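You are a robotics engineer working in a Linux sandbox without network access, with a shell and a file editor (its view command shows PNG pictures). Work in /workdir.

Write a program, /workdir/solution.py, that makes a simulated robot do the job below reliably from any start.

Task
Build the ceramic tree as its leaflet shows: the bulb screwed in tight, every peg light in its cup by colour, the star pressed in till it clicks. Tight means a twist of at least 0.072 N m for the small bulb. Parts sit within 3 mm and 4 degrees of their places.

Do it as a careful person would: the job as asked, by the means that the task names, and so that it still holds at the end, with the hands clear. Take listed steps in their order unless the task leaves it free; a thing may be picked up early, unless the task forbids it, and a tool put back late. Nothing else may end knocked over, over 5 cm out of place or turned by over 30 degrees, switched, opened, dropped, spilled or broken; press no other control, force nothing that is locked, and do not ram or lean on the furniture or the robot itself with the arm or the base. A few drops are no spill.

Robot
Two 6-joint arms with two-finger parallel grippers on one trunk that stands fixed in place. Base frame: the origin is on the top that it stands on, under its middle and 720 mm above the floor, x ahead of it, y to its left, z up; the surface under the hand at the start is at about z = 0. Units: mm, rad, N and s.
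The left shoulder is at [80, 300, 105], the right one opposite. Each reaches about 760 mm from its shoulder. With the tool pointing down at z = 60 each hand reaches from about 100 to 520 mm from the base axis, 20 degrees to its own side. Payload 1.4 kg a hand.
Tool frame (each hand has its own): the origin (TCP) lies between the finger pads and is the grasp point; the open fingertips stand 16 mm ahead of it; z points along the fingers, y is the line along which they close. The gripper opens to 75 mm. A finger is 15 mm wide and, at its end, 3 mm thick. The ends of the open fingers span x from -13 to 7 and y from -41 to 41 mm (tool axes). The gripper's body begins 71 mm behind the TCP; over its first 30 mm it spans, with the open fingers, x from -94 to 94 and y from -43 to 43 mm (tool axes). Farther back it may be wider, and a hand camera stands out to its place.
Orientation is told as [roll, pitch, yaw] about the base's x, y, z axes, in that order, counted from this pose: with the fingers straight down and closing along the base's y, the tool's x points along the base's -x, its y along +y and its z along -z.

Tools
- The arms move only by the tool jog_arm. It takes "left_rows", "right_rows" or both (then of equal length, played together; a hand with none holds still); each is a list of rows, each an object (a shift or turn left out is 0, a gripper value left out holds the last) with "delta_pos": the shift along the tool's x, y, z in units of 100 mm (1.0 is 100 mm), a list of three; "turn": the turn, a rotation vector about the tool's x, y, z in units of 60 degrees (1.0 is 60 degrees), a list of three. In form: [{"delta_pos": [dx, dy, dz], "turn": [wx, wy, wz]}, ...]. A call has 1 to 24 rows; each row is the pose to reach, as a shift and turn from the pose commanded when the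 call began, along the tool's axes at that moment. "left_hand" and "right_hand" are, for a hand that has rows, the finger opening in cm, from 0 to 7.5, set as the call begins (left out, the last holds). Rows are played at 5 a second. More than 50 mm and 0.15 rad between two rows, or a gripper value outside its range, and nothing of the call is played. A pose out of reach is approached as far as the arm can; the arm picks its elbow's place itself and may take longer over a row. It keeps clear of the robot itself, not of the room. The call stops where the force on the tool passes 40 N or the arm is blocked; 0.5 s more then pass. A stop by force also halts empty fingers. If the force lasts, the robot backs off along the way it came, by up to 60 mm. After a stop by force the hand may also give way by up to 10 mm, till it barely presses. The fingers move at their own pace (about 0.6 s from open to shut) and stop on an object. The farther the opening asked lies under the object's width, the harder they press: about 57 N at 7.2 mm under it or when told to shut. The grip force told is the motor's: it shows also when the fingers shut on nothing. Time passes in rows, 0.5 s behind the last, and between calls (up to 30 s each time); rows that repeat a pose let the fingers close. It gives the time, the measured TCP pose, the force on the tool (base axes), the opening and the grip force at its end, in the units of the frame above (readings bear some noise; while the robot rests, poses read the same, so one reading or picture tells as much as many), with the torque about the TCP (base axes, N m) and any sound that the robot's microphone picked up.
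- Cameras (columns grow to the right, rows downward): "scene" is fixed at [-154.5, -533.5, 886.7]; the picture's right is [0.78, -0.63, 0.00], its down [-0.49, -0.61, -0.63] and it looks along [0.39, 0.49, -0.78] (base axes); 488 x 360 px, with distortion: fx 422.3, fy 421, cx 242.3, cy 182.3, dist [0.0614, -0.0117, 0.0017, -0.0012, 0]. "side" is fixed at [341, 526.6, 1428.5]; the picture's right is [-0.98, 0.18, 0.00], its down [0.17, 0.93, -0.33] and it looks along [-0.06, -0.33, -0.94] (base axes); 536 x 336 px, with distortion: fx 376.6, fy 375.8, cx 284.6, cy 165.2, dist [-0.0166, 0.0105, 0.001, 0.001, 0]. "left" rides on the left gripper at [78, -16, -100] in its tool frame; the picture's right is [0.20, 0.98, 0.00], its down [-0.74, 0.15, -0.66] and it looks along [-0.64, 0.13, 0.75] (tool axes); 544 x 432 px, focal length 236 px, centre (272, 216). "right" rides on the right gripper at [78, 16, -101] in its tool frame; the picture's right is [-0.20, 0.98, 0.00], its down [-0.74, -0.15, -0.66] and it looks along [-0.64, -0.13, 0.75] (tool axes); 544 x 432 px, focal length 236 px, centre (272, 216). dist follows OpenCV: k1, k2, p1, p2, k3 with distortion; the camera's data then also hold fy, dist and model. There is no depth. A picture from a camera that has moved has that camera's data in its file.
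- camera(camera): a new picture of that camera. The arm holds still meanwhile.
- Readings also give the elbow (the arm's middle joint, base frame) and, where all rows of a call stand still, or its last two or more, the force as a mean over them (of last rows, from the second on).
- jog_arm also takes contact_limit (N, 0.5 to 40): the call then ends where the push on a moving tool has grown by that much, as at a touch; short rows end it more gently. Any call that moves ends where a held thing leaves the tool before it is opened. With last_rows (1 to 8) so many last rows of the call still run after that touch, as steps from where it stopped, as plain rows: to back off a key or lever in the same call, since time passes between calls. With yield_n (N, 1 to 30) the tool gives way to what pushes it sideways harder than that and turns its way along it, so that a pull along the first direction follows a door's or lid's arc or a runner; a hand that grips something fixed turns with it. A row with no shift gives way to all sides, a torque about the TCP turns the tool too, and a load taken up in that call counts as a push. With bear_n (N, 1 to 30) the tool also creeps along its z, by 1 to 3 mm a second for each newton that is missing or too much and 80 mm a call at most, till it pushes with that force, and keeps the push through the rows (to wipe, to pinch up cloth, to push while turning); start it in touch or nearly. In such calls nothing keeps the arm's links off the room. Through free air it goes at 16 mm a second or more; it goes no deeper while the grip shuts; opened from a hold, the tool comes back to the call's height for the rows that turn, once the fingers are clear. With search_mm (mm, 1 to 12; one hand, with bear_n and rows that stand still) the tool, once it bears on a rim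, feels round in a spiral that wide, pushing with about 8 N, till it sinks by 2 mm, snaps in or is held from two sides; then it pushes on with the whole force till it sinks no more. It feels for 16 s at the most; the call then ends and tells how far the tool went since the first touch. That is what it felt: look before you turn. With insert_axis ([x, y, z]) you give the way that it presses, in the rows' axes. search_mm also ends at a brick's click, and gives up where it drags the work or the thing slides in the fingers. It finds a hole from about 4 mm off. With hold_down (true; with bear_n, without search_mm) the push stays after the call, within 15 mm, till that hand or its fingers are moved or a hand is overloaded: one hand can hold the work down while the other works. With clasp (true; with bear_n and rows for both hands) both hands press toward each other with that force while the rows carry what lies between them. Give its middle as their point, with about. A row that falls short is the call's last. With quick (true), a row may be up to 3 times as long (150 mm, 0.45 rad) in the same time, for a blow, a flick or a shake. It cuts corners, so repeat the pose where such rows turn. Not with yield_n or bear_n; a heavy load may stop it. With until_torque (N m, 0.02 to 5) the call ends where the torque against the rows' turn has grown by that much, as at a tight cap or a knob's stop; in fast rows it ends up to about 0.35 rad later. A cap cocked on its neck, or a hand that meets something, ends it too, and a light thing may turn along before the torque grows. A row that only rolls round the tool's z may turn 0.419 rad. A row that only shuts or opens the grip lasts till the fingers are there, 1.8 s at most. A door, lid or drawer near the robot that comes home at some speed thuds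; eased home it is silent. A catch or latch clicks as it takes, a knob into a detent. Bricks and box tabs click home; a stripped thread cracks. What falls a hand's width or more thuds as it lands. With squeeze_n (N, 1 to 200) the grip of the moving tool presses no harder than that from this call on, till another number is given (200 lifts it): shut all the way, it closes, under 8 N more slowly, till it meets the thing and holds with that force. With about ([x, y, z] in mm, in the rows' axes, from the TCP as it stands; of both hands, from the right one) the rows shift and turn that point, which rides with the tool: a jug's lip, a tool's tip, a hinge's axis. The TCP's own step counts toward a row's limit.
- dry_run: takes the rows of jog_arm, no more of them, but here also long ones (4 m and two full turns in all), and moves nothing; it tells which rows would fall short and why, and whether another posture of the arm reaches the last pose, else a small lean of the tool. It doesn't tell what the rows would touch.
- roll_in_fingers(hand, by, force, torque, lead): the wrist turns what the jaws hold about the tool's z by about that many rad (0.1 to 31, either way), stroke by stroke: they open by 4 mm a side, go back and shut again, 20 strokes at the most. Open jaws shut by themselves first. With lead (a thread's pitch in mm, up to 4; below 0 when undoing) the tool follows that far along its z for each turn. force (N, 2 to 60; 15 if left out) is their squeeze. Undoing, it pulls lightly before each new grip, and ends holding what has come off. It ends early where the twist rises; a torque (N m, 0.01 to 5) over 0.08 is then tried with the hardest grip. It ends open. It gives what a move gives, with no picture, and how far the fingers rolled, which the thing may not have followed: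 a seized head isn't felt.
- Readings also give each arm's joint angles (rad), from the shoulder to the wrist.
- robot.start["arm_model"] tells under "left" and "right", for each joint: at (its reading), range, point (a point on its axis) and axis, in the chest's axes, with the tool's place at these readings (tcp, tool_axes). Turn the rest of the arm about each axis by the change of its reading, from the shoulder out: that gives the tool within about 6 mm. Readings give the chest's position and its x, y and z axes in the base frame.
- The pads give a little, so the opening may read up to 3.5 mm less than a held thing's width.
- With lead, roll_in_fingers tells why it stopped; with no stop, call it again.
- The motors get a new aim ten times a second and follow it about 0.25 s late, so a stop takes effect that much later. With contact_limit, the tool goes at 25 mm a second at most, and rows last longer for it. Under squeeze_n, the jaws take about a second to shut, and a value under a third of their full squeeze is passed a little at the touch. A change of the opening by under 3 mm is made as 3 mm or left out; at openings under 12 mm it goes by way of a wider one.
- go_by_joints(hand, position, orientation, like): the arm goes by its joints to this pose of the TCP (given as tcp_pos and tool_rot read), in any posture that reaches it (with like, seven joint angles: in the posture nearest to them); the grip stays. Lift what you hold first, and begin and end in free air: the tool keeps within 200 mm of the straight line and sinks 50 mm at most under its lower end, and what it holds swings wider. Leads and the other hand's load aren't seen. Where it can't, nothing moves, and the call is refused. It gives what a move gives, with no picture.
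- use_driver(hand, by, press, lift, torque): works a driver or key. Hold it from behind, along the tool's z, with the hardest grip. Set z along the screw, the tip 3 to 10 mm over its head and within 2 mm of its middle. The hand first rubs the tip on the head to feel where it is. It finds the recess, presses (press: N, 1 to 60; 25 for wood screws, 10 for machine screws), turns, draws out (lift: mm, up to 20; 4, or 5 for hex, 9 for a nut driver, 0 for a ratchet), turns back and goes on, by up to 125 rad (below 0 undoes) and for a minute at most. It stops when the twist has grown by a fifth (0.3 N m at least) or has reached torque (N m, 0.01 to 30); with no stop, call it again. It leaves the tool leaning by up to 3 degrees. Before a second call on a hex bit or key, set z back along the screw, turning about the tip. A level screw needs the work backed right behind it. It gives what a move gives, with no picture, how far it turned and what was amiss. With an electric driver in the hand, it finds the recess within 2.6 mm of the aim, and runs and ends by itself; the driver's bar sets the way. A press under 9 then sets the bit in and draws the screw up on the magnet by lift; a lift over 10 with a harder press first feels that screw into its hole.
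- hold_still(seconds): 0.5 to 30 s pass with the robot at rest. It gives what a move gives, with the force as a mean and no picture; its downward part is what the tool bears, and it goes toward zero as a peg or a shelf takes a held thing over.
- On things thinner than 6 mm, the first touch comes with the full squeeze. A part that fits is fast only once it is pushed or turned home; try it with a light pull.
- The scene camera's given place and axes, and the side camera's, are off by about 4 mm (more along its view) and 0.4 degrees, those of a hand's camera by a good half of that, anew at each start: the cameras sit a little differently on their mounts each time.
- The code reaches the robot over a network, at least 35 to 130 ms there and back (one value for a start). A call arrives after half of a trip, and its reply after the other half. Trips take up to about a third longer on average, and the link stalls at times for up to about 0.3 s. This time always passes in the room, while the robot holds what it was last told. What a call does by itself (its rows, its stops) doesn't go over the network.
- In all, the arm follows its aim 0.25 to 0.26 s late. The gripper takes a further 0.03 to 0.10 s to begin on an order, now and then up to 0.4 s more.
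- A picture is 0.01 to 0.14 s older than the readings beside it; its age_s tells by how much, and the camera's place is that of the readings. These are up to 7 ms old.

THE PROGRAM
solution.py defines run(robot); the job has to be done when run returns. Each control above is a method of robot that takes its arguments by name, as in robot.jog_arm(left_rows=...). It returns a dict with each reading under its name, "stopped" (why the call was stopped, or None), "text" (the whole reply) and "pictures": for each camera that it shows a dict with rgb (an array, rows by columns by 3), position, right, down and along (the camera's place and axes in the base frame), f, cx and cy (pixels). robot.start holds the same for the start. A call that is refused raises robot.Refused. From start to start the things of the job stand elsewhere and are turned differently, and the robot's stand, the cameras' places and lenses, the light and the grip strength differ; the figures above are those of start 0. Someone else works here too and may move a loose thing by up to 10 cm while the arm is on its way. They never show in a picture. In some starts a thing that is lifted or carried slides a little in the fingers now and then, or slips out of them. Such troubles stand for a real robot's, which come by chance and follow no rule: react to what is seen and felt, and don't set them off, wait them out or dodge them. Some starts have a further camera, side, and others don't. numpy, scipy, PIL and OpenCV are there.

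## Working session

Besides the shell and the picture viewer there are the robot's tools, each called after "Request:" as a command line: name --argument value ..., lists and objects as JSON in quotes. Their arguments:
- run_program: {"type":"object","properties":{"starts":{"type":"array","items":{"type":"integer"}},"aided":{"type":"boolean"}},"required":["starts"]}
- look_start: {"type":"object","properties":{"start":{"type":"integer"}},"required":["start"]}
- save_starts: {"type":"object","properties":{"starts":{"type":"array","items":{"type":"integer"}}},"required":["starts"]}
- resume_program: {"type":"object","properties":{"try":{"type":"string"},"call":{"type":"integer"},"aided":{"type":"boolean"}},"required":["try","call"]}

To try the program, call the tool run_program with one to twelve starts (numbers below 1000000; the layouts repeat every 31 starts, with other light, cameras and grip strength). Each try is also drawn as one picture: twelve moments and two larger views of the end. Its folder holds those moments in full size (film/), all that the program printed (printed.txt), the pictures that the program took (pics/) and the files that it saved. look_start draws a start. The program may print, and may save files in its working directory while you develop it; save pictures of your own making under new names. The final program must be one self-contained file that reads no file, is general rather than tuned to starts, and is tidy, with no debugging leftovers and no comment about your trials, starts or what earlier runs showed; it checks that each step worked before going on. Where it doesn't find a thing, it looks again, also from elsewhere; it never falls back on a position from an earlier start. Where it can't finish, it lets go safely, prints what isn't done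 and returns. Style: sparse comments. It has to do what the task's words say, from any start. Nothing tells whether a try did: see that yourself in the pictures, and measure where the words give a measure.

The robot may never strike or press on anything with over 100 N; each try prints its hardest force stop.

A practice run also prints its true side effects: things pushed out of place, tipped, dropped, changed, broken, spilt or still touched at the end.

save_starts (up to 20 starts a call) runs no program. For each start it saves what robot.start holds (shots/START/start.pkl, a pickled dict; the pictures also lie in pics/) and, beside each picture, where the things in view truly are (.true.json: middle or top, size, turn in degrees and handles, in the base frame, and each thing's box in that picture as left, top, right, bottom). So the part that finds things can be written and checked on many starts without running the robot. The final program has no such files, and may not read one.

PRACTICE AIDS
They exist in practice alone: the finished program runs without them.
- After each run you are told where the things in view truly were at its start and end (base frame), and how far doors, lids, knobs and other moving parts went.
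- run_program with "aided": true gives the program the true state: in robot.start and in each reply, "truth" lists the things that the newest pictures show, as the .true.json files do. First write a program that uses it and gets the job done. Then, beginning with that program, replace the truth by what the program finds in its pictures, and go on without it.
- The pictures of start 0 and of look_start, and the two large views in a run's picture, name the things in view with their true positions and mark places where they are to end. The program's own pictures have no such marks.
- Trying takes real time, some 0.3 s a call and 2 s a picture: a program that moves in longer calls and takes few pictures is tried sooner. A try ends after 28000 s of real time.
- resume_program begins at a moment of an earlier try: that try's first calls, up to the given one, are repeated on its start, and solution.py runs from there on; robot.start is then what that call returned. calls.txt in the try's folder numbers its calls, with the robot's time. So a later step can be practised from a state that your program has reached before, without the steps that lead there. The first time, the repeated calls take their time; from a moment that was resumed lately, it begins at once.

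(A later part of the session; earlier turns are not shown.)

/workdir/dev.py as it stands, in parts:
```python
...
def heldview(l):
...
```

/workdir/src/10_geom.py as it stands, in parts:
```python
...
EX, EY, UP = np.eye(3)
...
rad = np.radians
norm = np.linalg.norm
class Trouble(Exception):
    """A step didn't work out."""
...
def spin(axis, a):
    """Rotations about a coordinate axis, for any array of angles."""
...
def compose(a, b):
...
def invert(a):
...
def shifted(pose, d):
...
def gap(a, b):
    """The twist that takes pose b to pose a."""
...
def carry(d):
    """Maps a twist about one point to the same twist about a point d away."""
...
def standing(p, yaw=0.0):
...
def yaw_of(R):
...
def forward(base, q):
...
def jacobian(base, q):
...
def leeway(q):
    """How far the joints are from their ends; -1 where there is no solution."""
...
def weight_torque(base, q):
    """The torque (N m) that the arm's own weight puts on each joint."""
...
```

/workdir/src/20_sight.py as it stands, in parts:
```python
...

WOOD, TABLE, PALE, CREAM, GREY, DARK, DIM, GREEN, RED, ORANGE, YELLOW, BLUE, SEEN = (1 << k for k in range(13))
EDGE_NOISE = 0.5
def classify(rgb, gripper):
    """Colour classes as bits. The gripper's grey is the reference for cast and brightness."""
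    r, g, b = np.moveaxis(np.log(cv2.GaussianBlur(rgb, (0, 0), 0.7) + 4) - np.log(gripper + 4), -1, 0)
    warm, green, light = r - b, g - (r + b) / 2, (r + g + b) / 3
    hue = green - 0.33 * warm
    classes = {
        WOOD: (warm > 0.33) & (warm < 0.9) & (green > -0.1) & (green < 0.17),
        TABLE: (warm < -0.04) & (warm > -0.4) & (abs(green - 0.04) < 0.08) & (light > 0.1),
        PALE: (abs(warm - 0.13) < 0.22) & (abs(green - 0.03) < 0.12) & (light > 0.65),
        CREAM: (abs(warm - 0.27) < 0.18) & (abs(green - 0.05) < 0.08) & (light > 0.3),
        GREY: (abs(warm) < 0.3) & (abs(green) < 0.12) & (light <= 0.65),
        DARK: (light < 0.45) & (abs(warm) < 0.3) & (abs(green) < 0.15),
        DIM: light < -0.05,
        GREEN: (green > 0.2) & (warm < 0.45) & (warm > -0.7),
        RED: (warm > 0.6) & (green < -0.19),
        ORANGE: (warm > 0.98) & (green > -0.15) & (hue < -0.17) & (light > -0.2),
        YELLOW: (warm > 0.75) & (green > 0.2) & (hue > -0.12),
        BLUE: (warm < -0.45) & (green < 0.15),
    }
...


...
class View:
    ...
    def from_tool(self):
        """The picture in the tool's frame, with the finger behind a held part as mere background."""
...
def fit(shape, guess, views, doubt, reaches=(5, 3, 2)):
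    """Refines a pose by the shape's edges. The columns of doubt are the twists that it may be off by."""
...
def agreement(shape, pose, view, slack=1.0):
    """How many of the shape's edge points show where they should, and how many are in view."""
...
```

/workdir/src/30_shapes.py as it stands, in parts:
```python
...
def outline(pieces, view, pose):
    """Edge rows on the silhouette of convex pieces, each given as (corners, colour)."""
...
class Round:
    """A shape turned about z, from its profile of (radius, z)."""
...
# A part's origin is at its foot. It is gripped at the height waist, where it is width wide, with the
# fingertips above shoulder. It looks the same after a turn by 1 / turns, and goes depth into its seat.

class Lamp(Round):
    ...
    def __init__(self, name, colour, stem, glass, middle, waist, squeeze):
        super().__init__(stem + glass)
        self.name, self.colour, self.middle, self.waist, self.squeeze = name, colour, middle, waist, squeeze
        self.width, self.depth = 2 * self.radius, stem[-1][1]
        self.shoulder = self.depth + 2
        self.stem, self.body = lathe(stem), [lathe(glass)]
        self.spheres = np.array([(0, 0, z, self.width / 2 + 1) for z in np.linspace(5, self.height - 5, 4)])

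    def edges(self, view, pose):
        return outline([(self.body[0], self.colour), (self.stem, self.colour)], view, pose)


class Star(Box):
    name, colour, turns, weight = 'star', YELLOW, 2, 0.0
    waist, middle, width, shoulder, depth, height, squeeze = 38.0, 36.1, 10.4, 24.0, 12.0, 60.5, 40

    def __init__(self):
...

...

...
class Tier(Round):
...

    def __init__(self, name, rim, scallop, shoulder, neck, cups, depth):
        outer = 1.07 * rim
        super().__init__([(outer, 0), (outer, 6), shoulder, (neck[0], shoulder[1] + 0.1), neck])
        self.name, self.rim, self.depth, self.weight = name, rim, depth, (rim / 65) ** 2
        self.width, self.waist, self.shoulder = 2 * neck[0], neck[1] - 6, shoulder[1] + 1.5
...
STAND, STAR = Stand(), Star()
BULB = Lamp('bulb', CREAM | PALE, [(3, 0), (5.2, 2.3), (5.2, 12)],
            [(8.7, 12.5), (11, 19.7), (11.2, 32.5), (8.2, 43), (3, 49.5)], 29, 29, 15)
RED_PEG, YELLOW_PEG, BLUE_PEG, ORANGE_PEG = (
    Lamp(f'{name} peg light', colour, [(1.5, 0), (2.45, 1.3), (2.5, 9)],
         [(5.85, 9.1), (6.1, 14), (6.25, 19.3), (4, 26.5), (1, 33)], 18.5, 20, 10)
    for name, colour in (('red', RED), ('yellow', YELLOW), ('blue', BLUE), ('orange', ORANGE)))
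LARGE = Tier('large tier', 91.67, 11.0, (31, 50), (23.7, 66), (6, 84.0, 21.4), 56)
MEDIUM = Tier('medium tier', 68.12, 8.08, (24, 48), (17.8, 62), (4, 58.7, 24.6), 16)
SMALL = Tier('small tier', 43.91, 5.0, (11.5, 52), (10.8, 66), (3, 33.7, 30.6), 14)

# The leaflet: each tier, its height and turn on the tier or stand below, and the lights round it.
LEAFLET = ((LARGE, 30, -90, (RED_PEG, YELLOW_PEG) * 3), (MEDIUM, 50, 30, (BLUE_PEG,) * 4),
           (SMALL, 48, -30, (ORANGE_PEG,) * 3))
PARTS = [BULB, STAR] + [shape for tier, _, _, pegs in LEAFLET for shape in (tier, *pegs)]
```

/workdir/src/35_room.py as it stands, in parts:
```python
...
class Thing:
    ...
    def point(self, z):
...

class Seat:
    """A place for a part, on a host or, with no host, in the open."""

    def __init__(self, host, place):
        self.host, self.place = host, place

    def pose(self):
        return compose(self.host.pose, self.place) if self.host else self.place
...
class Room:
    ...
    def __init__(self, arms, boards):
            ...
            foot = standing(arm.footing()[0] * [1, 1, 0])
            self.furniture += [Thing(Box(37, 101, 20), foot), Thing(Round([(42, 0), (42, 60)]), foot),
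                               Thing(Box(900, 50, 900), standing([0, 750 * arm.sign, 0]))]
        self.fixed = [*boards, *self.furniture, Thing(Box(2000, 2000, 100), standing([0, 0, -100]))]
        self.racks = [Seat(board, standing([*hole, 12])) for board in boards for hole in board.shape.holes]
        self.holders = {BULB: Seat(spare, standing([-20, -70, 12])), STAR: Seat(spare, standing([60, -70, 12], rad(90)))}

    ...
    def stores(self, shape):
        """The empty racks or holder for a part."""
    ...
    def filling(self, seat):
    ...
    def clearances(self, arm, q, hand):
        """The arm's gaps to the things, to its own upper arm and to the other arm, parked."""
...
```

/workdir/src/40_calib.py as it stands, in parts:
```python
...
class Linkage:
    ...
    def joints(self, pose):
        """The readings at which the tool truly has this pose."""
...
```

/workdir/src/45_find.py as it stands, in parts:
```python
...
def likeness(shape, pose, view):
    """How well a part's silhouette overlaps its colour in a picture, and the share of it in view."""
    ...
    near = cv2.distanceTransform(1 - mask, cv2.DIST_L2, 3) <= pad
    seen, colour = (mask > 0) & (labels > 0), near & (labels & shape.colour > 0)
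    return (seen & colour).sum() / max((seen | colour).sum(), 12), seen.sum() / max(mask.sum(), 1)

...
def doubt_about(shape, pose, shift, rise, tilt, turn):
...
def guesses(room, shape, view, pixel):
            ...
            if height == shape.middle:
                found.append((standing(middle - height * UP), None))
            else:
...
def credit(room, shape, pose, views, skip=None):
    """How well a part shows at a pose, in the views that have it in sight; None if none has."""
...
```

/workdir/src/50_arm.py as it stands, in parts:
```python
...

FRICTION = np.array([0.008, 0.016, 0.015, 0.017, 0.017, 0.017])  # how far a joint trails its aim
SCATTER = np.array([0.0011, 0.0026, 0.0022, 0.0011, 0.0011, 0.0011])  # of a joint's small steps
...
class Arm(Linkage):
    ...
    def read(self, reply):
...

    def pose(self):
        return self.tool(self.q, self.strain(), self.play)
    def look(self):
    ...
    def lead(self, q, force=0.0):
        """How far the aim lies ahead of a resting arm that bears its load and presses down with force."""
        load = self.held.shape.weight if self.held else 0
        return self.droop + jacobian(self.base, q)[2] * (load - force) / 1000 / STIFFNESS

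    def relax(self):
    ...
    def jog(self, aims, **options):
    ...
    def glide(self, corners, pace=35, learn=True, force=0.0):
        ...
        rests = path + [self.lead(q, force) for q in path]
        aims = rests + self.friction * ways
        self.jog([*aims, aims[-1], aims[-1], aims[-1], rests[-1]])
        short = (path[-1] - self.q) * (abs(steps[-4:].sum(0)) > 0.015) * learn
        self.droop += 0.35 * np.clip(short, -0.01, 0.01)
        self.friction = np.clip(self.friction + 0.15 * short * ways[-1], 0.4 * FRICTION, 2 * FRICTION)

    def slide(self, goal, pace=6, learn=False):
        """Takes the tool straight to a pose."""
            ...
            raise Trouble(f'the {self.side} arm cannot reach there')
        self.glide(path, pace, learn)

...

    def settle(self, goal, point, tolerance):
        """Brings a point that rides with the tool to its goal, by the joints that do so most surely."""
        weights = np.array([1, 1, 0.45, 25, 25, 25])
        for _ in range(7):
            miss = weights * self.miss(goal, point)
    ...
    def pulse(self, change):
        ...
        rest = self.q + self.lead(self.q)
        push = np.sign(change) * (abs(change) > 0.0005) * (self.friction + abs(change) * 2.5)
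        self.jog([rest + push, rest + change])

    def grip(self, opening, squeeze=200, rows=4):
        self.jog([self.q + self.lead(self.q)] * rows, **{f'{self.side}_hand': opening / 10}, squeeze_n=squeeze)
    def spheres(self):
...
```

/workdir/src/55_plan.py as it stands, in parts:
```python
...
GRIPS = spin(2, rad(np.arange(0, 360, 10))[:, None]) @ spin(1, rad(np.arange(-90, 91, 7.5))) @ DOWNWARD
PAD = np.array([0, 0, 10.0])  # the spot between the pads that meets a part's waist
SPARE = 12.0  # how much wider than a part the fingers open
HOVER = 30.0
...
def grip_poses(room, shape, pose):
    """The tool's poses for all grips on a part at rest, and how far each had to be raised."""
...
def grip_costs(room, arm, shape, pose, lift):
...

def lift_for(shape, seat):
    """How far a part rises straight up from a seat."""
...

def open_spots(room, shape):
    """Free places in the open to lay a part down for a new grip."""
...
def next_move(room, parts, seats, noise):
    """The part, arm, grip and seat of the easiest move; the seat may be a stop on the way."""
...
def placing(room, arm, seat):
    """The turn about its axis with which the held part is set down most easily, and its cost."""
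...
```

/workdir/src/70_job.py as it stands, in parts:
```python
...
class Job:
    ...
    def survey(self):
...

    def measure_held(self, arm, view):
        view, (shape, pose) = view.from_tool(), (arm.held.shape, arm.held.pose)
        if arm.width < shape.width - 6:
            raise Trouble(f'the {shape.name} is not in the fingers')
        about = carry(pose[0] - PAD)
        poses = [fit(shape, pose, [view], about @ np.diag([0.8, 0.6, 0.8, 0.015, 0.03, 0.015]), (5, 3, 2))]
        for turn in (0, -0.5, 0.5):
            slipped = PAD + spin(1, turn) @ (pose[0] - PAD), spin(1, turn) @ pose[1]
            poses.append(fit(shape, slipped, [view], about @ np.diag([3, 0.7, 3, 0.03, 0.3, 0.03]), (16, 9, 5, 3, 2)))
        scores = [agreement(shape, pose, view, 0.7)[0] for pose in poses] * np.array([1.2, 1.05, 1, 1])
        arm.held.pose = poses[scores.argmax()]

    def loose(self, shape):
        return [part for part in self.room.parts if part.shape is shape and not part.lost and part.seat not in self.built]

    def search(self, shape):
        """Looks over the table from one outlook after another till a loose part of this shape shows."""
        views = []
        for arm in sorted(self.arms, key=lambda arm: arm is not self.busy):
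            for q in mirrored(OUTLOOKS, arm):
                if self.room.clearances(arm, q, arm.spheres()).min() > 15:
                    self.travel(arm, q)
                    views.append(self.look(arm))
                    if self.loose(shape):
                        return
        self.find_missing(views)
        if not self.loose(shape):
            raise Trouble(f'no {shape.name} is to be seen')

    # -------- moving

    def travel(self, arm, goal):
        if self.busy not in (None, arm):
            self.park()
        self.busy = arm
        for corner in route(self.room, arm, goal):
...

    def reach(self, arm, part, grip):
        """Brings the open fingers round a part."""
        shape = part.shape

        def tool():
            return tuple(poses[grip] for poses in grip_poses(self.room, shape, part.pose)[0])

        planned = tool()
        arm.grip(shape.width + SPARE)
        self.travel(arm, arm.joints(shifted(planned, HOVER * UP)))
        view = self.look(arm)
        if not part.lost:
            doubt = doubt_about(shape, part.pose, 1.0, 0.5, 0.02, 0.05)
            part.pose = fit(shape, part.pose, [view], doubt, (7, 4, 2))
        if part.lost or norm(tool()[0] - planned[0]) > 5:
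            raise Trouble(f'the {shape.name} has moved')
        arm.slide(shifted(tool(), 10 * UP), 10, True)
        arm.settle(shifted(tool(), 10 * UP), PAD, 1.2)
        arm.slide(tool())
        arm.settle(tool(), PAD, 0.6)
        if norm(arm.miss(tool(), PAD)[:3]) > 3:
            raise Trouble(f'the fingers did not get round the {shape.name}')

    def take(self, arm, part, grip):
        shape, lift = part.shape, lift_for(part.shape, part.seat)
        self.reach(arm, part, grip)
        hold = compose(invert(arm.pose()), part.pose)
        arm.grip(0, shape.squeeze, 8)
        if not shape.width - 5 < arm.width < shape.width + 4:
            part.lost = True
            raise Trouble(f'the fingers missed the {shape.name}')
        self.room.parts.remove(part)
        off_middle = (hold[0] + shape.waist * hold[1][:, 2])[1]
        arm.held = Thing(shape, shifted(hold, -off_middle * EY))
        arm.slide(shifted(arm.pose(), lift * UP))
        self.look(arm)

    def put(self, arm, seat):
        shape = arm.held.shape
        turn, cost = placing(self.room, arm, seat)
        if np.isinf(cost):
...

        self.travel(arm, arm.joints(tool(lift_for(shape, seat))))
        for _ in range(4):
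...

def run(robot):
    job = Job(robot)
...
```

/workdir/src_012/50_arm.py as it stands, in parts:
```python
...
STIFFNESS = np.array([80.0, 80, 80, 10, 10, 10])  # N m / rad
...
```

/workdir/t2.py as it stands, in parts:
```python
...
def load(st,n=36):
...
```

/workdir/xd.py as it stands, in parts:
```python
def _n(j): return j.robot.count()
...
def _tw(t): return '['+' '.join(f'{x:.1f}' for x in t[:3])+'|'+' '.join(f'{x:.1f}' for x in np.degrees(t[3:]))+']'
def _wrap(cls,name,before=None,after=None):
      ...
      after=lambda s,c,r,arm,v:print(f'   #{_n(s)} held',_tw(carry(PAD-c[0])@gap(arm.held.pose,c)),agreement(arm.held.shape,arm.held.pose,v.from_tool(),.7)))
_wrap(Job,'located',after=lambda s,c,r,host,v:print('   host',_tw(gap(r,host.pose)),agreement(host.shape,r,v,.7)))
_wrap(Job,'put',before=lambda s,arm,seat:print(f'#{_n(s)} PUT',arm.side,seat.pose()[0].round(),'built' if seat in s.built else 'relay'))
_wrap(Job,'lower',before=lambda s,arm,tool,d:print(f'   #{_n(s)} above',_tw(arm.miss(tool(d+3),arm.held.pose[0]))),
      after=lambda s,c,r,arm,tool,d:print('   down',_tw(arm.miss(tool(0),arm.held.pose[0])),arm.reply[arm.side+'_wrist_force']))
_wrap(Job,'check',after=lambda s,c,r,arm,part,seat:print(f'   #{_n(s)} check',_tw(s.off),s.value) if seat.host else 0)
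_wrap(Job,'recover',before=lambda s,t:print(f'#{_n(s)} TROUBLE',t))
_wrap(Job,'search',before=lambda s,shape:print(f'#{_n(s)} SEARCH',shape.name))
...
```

```bash
cd /workdir && python3 - <<'E'
def sub(f,*pairs):
    s=open(f).read()
    for a,b in pairs:
        assert a in s,(f,a)
        s=s.replace(a,b)
    open(f,'w').write(s)
def between(f,a,b,new):
    s=open(f).read();i=s.index(a);j=s.index(b,i) if b else len(s);open(f,'w').write(s[:i]+new+s[j:])
open('ed.py','w').write('''def sub(f,*pairs):
    f='/workdir/'+f;s=open(f).read()
    for a,b in pairs:
        assert a in s,(f,a)
        s=s.replace(a,b)
    open(f,'w').write(s)
def between(f,a,b,new):
    f='/workdir/'+f;s=open(f).read();i=s.index(a);j=s.index(b,i) if b else len(s);open(f,'w').write(s[:i]+new+s[j:])
''')
sub('src/20_sight.py',("RED, ORANGE, YELLOW, BLUE, SEEN = (1 << k for k in range(13))","RED, ORANGE, RUST, YELLOW, BLUE, SEEN = (1 << k for k in range(14))"),
 ("        YELLOW: (warm","        RUST: (warm > 0.95) & (green > -0.3) & (hue < -0.17) & (light <= -0.2),\n        YELLOW: (warm"))
sub('src/30_shapes.py',("        return outline([(self.body[0], self.colour), (self.stem, self.colour)], view, pose)","        shades = self.colour | RUST * (self.colour == ORANGE)\n        return outline([(self.body[0], shades), (self.stem, shades)], view, pose)"),
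 ("    def __init__(self, name, rim, scallop, shoulder, neck, cups, depth):","    def __init__(self, name, rim, scallop, shoulder, neck, cups):"),
 ("self.name, self.rim, self.depth, self.weight = name, rim, depth, (rim / 65) ** 2","self.name, self.rim, self.weight = name, rim, (rim / 65) ** 2"),
 ("21.4), 56)","21.4))"),("24.6), 16)","24.6))"),("30.6), 14)","30.6))"),
 ("        self.width, self.depth = 2 * self.radius, stem[-1][1]\n        self.shoulder = self.depth + 2\n","        self.width, self.shoulder = 2 * self.radius, stem[-1][1] + 2\n"),
 ("waist, middle, width, shoulder, depth, height, squeeze = 38.0, 36.1, 10.4, 24.0, 12.0, 60.5, 40","waist, middle, width, shoulder, height, squeeze = 38.0, 36.1, 10.4, 24.0, 60.5, 40"),
 (" It looks the same after a turn by 1 / turns, and goes depth into its seat."," It looks the same after 1 / turns of a full turn."))
between('src/30_shapes.py',"# The leaflet: each tier","PARTS = ",'''# The leaflet: each tier, its height and turn on the stand, how far it is lowered over what is below, and its lights.
LEAFLET = ((LARGE, 30, -90, 54, (RED_PEG, YELLOW_PEG) * 3), (MEDIUM, 80, -60, 16, (BLUE_PEG,) * 4),
           (SMALL, 126, -90, 16, (ORANGE_PEG,) * 3))
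PEG_STEM, STAR_STEM = 9.0, 12.0
BULB_LOOSE, BULB_HOME = 41.0, 33.0  # the height of its foot in the stand
''')
sub('src/30_shapes.py',("for tier, _, _, pegs in LEAFLET","for tier, *_, pegs in LEAFLET"))
between('src/35_room.py',"class Seat:","    def pose(self)",'''class Seat:
    """A place for a part, depth deep in a host or, with no host, in the open."""

    def __init__(self, host, place, depth=3.0):
        self.host, self.place, self.depth = host, place, depth

''')
sub('src/35_room.py',("Seat(board, standing([*hole, 12]))","Seat(board, standing([*hole, 12]), PEG_STEM)"),
 ("{BULB: Seat(spare, standing([-20, -70, 12])), STAR: Seat(spare, standing([60, -70, 12], rad(90)))}","{BULB: Seat(spare, standing([-20, -70, 12]), 12.5),\n                        STAR: Seat(spare, standing([60, -70, 12], rad(90)), STAR_STEM)}"),
 ("Round([(42, 0), (42, 60)])","Round([(45, 0), (45, 60), (62, 100), (62, 140), (40, 165)])"))
sub('src/45_find.py',("    seen, colour = (mask > 0) & (labels > 0), near & (labels & shape.colour > 0)\n","    colour = near & (labels & shape.colour > 0)\n    seen = (mask > 0) & (labels > 0) & (colour | (labels & DIM == 0) | (labels & GREEN > 0))\n"),
 ("                found.append((standing(middle - height * UP), None))","                turns = rad(np.arange(0, 180, 30)) if shape is STAR else [0]\n                found += [(standing(middle - height * UP, a), None) for a in turns]"))
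between('src/55_plan.py',"def lift_for","def open_spots",'''def lift_from(seat):
    return max(HOVER, seat.depth + 14) if seat else HOVER


''')
sub('src/55_plan.py',("lift_for(shape, seat)","lift_from(seat)"),("PAD = np.array([0, 0, 10.0])  # the spot between the pads that meets a part's waist\n",""))
sub('src/50_arm.py',("FRICTION = np.array([0.008, 0.016, 0.015, 0.017, 0.017, 0.017])  # how far a joint trails its aim","PAD = np.array([0, 0, 10.0])  # the spot between the pads that meets a part's waist\nFRICTION = np.array([0.008, 0.007, 0.010, 0.011, 0.0118, 0.0105])  # how far an unloaded joint trails its aim"),
 ("        return self.droop + jacobian(self.base, q)[2] * (load - force) / 1000 / STIFFNESS\n","""        rise = (carry(forward(0, q)[1] @ PAD) @ jacobian(0, q))[2]
        return self.droop + rise * (load - force) / 1000 / STIFFNESS

    def lag(self, q):
        return self.friction + 0.1 * abs(weight_torque(self.base, q)) / STIFFNESS
"""),
 ("aims = rests + self.friction * ways","aims = rests + self.lag(path) * ways"),
 ("(self.friction + abs(change) * 2.5)","(1.2 * self.lag(self.q) + abs(change) * 2.5)"),
 ("""        short = (path[-1] - self.q) * (abs(steps[-4:].sum(0)) > 0.015) * learn
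        self.droop += 0.35 * np.clip(short, -0.01, 0.01)
        self.friction = np.clip(self.friction + 0.15 * short * ways[-1], 0.4 * FRICTION, 2 * FRICTION)
""","""        short = np.clip(path[-1] - self.q, -0.008, 0.008) * (abs(steps[-4:].sum(0)) > 0.02) * (learn and not self.held)
        self.droop = self.droop + 0.1 * short
        self.friction = np.clip(self.friction + 0.1 * short * ways[-1], 0.5 * FRICTION, 2 * FRICTION)
"""),
 ("def settle(self, goal, point, tolerance):","def settle(self, goal, point, tolerance, tries=7):"),("for _ in range(7):","for _ in range(tries):"),
 ("""    def slide(self, goal, pace=6, learn=False):""","""    def slide(self, goal, pace=8):"""),("self.glide(path, pace, learn)","self.glide(path, pace, False)"),
 ("    def grip(self,","""    def bear(self, force):
        self.jog([self.q + self.lead(self.q, force)] * 4)

    def grip(self,"""))
between('src/70_job.py',"    def measure_held(self","    def loose(self",'''    def measure_held(self, arm, view):
        """Refines how the part lies in the fingers; it may have slid or swung between the pads."""
        view, shape, was = view.from_tool(), arm.held.shape, arm.held.pose
        if arm.width < shape.width - 6:
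            raise Trouble(f'the {shape.name} is not in the fingers')

        def refined(pose, shift, swing, reaches):
            return fit(shape, pose, [view], carry(pose[0] - PAD) @ np.diag([shift, 0.6, shift, 0.015, swing, 0.015]), reaches)

        def merit(pose):
            hits, count = agreement(shape, pose, view, 0.7)
            return likeness(shape, pose, view)[0] + hits / max(count, 60)

        slid = [(PAD + [x, 0, z] + spin(1, a) @ (was[0] - PAD), spin(1, a) @ was[1])
                for x in range(-6, 7, 3) for z in range(-6, 10, 3) for a in rad([-50, -25, 0, 25, 50])]
        slid = [was] + sorted(slid, key=lambda pose: -likeness(shape, pose, view)[0])[:4]
        moved = max((refined(pose, 2.5, 0.2, (9, 5, 3, 2)) for pose in slid),
                    key=lambda pose: merit(pose) - 0.01 * norm(gap(pose, was) * [1, 1, 1, 12, 12, 12]))
        kept = refined(was, 0.8, 0.03, (5, 3, 2))
        arm.held.pose = moved if merit(moved) > merit(kept) + 0.2 else kept

    def locate(self, host, view):
        """Where a picture shows a seat's host to be. What stands on a tier moves with it."""
        tier = host in self.room.parts
        pose = fit(host.shape, host.pose, [view], np.diag([1, 1, 0.7, 0.004, 0.004, 0.03 if tier else 0.003]), (5, 3, 2))
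        if agreement(host.shape, pose, view)[0] < 25:
            return host.pose
        if tier:
            host.pose = pose
            for part in self.room.parts:
                if part.seat and part.seat.host is host:
                    part.pose = part.seat.pose()
        return pose

''')
between('src/70_job.py',"    def reach(self","def run(robot)",'''    def reach(self, arm, part, grip):
        """Brings the open fingers round a part."""
        shape = part.shape

        def tool():
            return tuple(poses[grip] for poses in grip_poses(self.room, shape, part.pose)[0])

        planned = tool()
        arm.grip(shape.width + SPARE)
        self.travel(arm, arm.joints(shifted(planned, HOVER * UP)))
        view = self.look(arm)
        if not part.lost:
            part.pose = fit(shape, part.pose, [view], doubt_about(shape, part.pose, 1.0, 0.5, 0.02, 0.05), (7, 4, 2))
        if part.lost or norm(tool()[0] - planned[0]) > 5:
            raise Trouble(f'the {shape.name} has moved')
        arm.slide(shifted(tool(), 12 * UP))
        arm.settle(shifted(tool(), 12 * UP), PAD, 1.5)
        arm.settle(tool(), PAD, 0.55)
        if norm(arm.miss(tool(), PAD)[:3]) > 3:
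            raise Trouble(f'the fingers did not get round the {shape.name}')

    def grasp(self, arm, part):
        shape, hold = part.shape, compose(invert(arm.pose()), part.pose)
        arm.grip(0, shape.squeeze, 8)
        if not shape.width - 5 < arm.width < shape.width + 4:
            part.lost = True
            raise Trouble(f'the fingers missed the {shape.name}')
        self.room.parts.remove(part)
        off_middle = (hold[0] + shape.waist * hold[1][:, 2])[1]
        arm.held, part.pose, part.seat = part, shifted(hold, -off_middle * EY), None

    def release(self, arm):
        part, arm.held = arm.held, None
        part.pose = compose(arm.pose(), part.pose)
        self.room.parts.append(part)
        arm.grip(part.shape.width + SPARE, part.shape.squeeze, 6)
        arm.slide(shifted(arm.pose(), HOVER * UP))
        return part

    def take(self, arm, part, grip):
        lift = lift_from(part.seat)
        self.reach(arm, part, grip)
        self.grasp(arm, part)
        arm.slide(shifted(arm.pose(), lift * UP), 6)
        self.look(arm)

    def put(self, arm, seat):
        """Sets the held part into a seat or, if it is held too awkwardly for that, aside."""
        shape = arm.held.shape
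        if np.isinf(placing(self.room, arm, seat)[1]):
            seats = self.room.stores(shape) + open_spots(self.room, shape)
            seat = min(seats, key=lambda seat: placing(self.room, arm, seat)[1], default=seat)
        turn, cost = placing(self.room, arm, seat)
        if np.isinf(cost):
            raise Trouble(f'the {shape.name} cannot be set down as it is held')
        place, above = seat.pose(), seat.depth + 3

        def tool(height):
            return shifted(compose(compose(place, turn), invert(arm.held.pose)), height * UP)

        self.travel(arm, arm.joints(tool(lift_from(seat))))
        for _ in range(4):
            view = self.look(arm)
            if seat.host and not isinstance(shape, Tier):
                place = compose(self.locate(seat.host, view), seat.place)
            miss = arm.miss(tool(above), arm.held.pose[0])
            if norm(miss[3:]) > 0.12 and self.room.clearances(arm, arm.joints(tool(above)), arm.spheres()[-120:]).min() < 1:
                raise Trouble(f'the {shape.name} has turned in the fingers')
            if norm(miss[:3]) > 3:
                arm.slide(tool(above + 1), 5)
            arm.settle(tool(above), arm.held.pose[0], 0.35 if norm(miss[:3]) <= 3 else 0.9)
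            if norm(miss[:3]) <= 3:
                break
        self.lower(arm, seat, tool)
        self.check(arm, self.release(arm), seat)

    def lower(self, arm, seat, tool):
        """Down in short stages, each trued up; a part that stalls on the rim is lifted off again."""
        shape, foot = arm.held.shape, arm.held.pose[0]
        if isinstance(shape, Tier) or not seat.host:
            arm.slide(tool(3), 5)
            arm.settle(tool(3), foot, 0.4)
            arm.settle(tool(-0.5), foot, 0.5, 2)
            return
        for height in (seat.depth - 1, seat.depth - 4.5):
            arm.settle(tool(height), foot, 0.35, 5)
        if arm.miss(tool(seat.depth), foot)[2] < 1.5:
            arm.slide(tool(seat.depth + 14))
            raise Trouble(f'the {shape.name} did not go in')
        arm.settle(tool(0.5), foot, 0.5, 3)
        if shape is STAR and seat in self.built:
            self.press(arm)

    def press(self, arm):
        for force in range(6, 35, 4):
            arm.bear(force)
            if 'click' in arm.reply['text']:
                break
        arm.bear(0)

    def check(self, arm, part, seat):
        """Sees whether a part that was let go sits in its seat; if not, it counts as loose."""
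        shape = part.shape
        part.seat = seat if seat.host else None
        view = self.look(arm)
        if not seat.host:
            return
        tier = isinstance(shape, Tier)
        place = seat.pose() if tier else compose(self.locate(seat.host, view), seat.place)
        doubt = np.diag([1.5, 1.5, 1.5, 0.02, 0.02, 0.06] if tier else [0.4, 0.4, 3, 0.04, 0.04, 0.05])
        pose = fit(shape, place, [view], doubt, (9, 5, 3, 2))
        self.off = off = gap(pose, place)
        self.value = value = credit(self.room, shape, pose, [view], part)
        part.pose = pose if tier else seat.pose()
        if value is not None and value < 0.4 or norm(off[:3]) > 3 or norm(off[3:5]) > rad(3 if tier else 6):
            part.pose, part.seat, part.lost = pose, None, value is not None and value < 0.4
            raise Trouble(f'the {shape.name} does not sit right')

    # -------- building

    def install(self, shape, seats):
        """Fills the seats with parts of one shape, trying again where a step goes wrong."""
        self.built += [seat for seat in seats if seat not in self.built]
        failures, seat = 0, None
        for _ in range(7 + 4 * len(seats)):
            empty = [seat for seat in seats if not self.room.filling(seat)]
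            if not empty:
                return
            try:
                if not (self.busy and self.busy.held):
                    if not self.loose(shape):
                        self.search(shape)
                    part, arm, grip, seat = next_move(self.room, self.loose(shape), empty, min(failures, 3))
                    self.take(arm, part, grip)
                self.put(self.busy, seat)
                failures = 0
            except Trouble as trouble:
                failures += 1
                self.recover(trouble)
        raise Trouble(f'the {shape.name} is not in its place')

    def recover(self, trouble):
        """Gets the hand free after a step that went wrong."""
        arm = self.busy
        if not arm:
            return
        if arm.held and arm.width < arm.held.shape.width - 6:
            arm.held = None
        if not arm.held and arm.reply[f'{arm.side}_finger_force'] > 2:
            arm.grip(min(max(arm.width, 12) + SPARE, 75))
        goal = shifted(arm.pose(), 25 * UP)
        if self.room.clearances(arm, arm.q, arm.spheres()).min() < 8 and leeway(arm.joints(goal)) > 0.02:
            arm.slide(goal)

    def straighten(self, tier):
        """Turns a seated tier to the leaflet's bearing."""
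        for _ in range(4):
            seat, turn = tier.seat, gap(tier.seat.pose(), tier.pose)[5]
            if abs(turn) < rad(1.7):
                return
            costs = np.array([grip_costs(self.room, arm, tier.shape, tier.pose, HOVER) for arm in self.arms])
            side, *grip = np.unravel_index(costs.argmin(), costs.shape)
            arm = self.arms[side]
            self.reach(arm, tier, tuple(grip))
            self.grasp(arm, tier)
            self.look(arm)
            goal = compose(seat.pose(), invert(tier.pose))
            arm.slide(shifted(goal, 2 * UP), 2)
            arm.settle(shifted(goal, 2 * UP), tier.pose[0], 0.35)
            arm.settle(goal, tier.pose[0], 0.5, 2)
            self.check(arm, self.release(arm), seat)

    def tighten(self, bulb):
        """Screws the bulb down in strokes, till the fingers slip on it with more than the twist that is asked."""
        costs = np.array([grip_costs(self.room, arm, BULB, bulb.pose, HOVER)[:, VERTICAL] for arm in self.arms])
        for steps in (18, 12, 6):
            sums = sum(np.roll(costs, k, 1) for k in range(steps + 1))
            if np.isfinite(sums.min()):
                break
        else:
            raise Trouble('there is no room to turn the bulb')
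        side, first = np.unravel_index(sums.argmin(), sums.shape)
        arm, stand, squeeze = self.arms[side], self.room.stand, 6
        self.reach(arm, bulb, (first, VERTICAL))
        turns = stand.pose[1] @ GRIPS[first - np.arange(steps + 1), VERTICAL]
        for _ in range(300 // steps):
            tools = bulb.point(BULB.waist) - turns @ PAD, turns
            path = arm.joints(tools)
            arm.settle((tools[0][0], turns[0]), PAD, 0.6)
            arm.grip(0, squeeze, 8)
            twists = []
            for half in np.array_split(path[1:], 2):
                arm.glide(half, 40, False, 2)
                twists.append(STIFFNESS[5] * (half[-1] - arm.q)[5])
            arm.grip(BULB.width + SPARE)
            arm.glide(path[::-1], 42, False)
            view = self.look(arm)
            stand.pose = self.locate(stand, view)
            guess = compose(stand.pose, standing([0, 0, bulb.pose[0][2] - stand.pose[0][2]]))
            bulb.pose = fit(BULB, guess, [view], np.diag([0.2, 0.2, 2, 0.005, 0.005, 0.005]), (5, 3, 2))
            self.screwed(bulb.pose[0][2] - stand.pose[0][2], twists, squeeze, credit(self.room, BULB, bulb.pose, [view], bulb))
            if bulb.pose[0][2] - stand.pose[0][2] < BULB_HOME + 2.5 and max(twists) > 0.07:
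                if squeeze > 6 and min(twists) > 0.14:
                    arm.slide(shifted(arm.pose(), HOVER * UP))
                    return
                squeeze = min(squeeze + 6, 16)
        raise Trouble('the bulb is not tight')

    def screwed(self, *a):
        print('   screw', _n(self), a)

    def build(self):
        self.survey()
        stand = self.room.stand
        socket = Seat(stand, standing([0, 0, BULB_LOOSE]), 5)
        self.install(BULB, [socket])
        self.tighten(self.room.filling(socket))
        for shape, height, turn, depth, pegs in LEAFLET:
            seat = Seat(stand, standing([0, 0, height], rad(turn)), depth)
            self.install(shape, [seat])
            tier = self.room.filling(seat)
            self.straighten(tier)
            cups = [Seat(tier, standing(cup - PEG_STEM * UP), PEG_STEM) for cup in shape.cups]
            for peg in dict.fromkeys(pegs):
                self.install(peg, [cup for cup, wanted in zip(cups, pegs) if wanted is peg])
            self.straighten(tier)
        self.install(STAR, [Seat(tier, standing([0, 0, SMALL.height - STAR_STEM]), STAR_STEM)])


''')
sub('src/55_plan.py',("SPARE = 12.0","VERTICAL = 12  # the tilt, among GRIPS, that runs along the part's axis\nSPARE = 12.0"))
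sub('xd.py',("_wrap(Job,'located',after=lambda s,c,r,host,v:print('   host',_tw(gap(r,host.pose)),agreement(host.shape,r,v,.7)))","_wrap(Job,'locate',before=lambda s,host,v:host.pose,after=lambda s,c,r,host,v:print('   host',_tw(gap(r,c)),agreement(host.shape,r,v,.7),round(np.degrees(yaw_of(r[1])),1)))"),
 ("before=lambda s,arm,tool,d:print(f'   #{_n(s)} above',_tw(arm.miss(tool(d+3),arm.held.pose[0]))),","before=lambda s,arm,seat,tool:print(f'   #{_n(s)} above',_tw(arm.miss(tool(seat.depth+3),arm.held.pose[0]))),"),
 ("after=lambda s,c,r,arm,tool,d:print('   down'","after=lambda s,c,r,arm,seat,tool:print(f'   #{_n(s)} down'"),
 ("print(f'#{_n(s)} TROUBLE',t))","print(f'#{_n(s)} TROUBLE',t,*((_tw(s.off),s.value) if 'sit right' in str(t) else ())))\n_wrap(Job,'straighten',before=lambda s,t:print(f'#{_n(s)} STRAIGHT',_tw(gap(t.seat.pose(),t.pose))))\n_wrap(Arm,'bear',after=lambda s,c,r,f:print('   bear',f,s.pose()[0].round(1),s.reply[s.side+'_wrist_force']))"))
E
cat > t16.py <<'E'
from dev import *
import types
L=pickle.load(open('held13.pkl','rb'));rng=np.random.default_rng(1);out=[]
for l in L:
    if l['n'] in(581,586,617,627): continue
    v,sh=heldview(l);arm=v.arm;arm.held=Thing(sh,l['before']);t0=time.time();Job.measure_held(None,arm,v);a=arm.held.pose;t=v.from_tool();dt=time.time()-t0
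    g=carry(PAD-a[0])@gap(a,l['before']);res=[]
    for k in range(2):
        d=l['before'][1][:,2]*rng.uniform(2,5);w=rng.uniform(-.3,.3)*k;p=(PAD+d*[1,0,1]+spin(1,w)@(a[0]-PAD),spin(1,w)@a[1]);arm.held=Thing(sh,p);Job.measure_held(None,arm,v);e=gap(arm.held.pose,a);res.append(f'{norm(e[:3]):.1f}/{np.degrees(norm(e[3:])):.0f}')
    out.append(f"{l['n']}{sh.name[:3]} {norm(g[:3]):.1f}/{np.degrees(norm(g[3:])):.0f} L{likeness(sh,a,t)[0]:.2f} {' '.join(res)}")
for i in range(0,len(out),4): print(' | '.join(out[i:i+4]))
print(dt)
E
python3 t16.py; python3 t13.py runs/012_start3 runs/012_start7 runs/013_start3
```

```text
63bul 1.6/6 L0.67 3.5/0 7.6/14 | 66bul 1.2/1 L0.81 1.8/1 2.8/1 | 68bul 0.3/1 L0.85 2.4/3 2.8/3 | 89bul 0.7/0 L0.71 3.4/6 2.1/1
92bul 0.4/3 L0.68 1.9/0 3.9/5 | 98bul 0.1/0 L0.72 3.5/1 10.2/16 | 130lar 0.2/0 L0.93 0.0/0 0.0/0 | 133lar 0.2/0 L0.83 1.0/3 1.0/5
142lar 0.2/0 L0.83 0.1/0 0.1/0 | 167red 0.4/1 L0.90 0.8/1 0.8/1 | 169red 0.1/0 L0.90 1.8/1 1.9/4 | 173red 0.1/1 L0.89 2.3/2 2.0/2
194red 0.6/1 L0.92 1.4/1 2.4/3 | 197red 0.4/0 L0.93 1.6/1 2.3/1 | 206red 0.1/1 L0.94 2.7/2 2.7/2 | 217red 0.5/1 L0.94 1.8/1 2.2/0
226red 0.1/1 L0.94 2.7/2 1.4/0 | 237red 0.4/1 L0.94 2.6/2 1.6/1 | 246red 0.1/0 L0.94 2.4/3 0.2/0 | 268red 0.2/0 L0.74 0.7/2 4.6/13
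272red 0.2/0 L0.80 1.2/3 1.5/0 | 275red 0.3/0 L0.80 0.5/2 1.7/1 | 291yel 0.5/1 L0.91 2.0/1 5.3/3 | 294yel 0.3/1 L0.94 2.2/1 1.9/1
297yel 0.1/0 L0.95 1.5/1 2.0/1 | 313yel 0.7/1 L0.74 1.5/1 3.2/3 | 316yel 1.1/1 L0.85 1.5/2 1.3/6 | 325yel 0.1/1 L0.89 1.6/2 0.5/1
342yel 0.7/2 L0.83 0.3/1 1.8/9 | 344yel 0.2/1 L0.81 0.5/1 0.8/1 | 347yel 8.7/56 L0.79 8.8/30 8.6/29 | 363med 0.7/0 L0.79 0.2/1 0.0/0
366med 0.1/0 L0.73 0.0/0 0.0/0 | 375med 0.0/1 L0.71 0.1/0 0.0/0 | 384med 0.0/0 L0.71 0.0/0 0.1/0 | 411blu 0.4/1 L0.87 1.0/1 0.8/0
414blu 0.6/2 L0.90 2.4/0 3.0/5 | 420blu 0.2/1 L0.91 1.9/1 2.3/5 | 437blu 0.5/1 L0.89 1.1/1 1.3/3 | 440blu 0.1/0 L0.88 1.4/0 0.7/1
449blu 0.2/1 L0.92 1.7/1 4.9/11 | 470blu 0.4/0 L0.90 1.6/1 2.4/2 | 472blu 0.3/0 L0.89 1.7/0 2.4/2 | 481blu 0.4/0 L0.90 2.1/1 1.8/1
500blu 0.5/1 L0.89 0.9/1 1.5/6 | 503blu 0.1/1 L0.89 2.2/1 1.7/2 | 512blu 0.1/0 L0.56 0.7/0 19.7/63 | 520blu 0.1/0 L0.86 2.2/1 3.2/5
535sma 0.7/0 L0.71 0.1/0 0.1/0 | 538sma 0.1/0 L0.60 0.2/0 0.2/0 | 547sma 0.0/0 L0.59 0.1/0 0.2/0 | 566ora 0.5/0 L0.72 1.8/0 0.7/5
569ora 0.9/1 L0.74 1.6/1 1.0/3 | 576ora 0.2/1 L0.74 1.2/1 1.6/1 | 604ora 0.7/1 L0.72 0.4/0 1.1/0 | 607ora 0.4/0 L0.77 1.1/0 1.2/0
613ora 0.6/0 L0.79 1.1/0 0.7/1
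0.0538332462310791
22 
start 3 found 18 of 18; frame [ 8.4  0.7 -8.8] worst 1.5
21 
start 7 found 18 of 18; frame [0.6 0.5 2.4] worst 1.1
24 
start 3 found 18 of 18; frame [ 8.2  0.9 -8.8] worst 1.5
```

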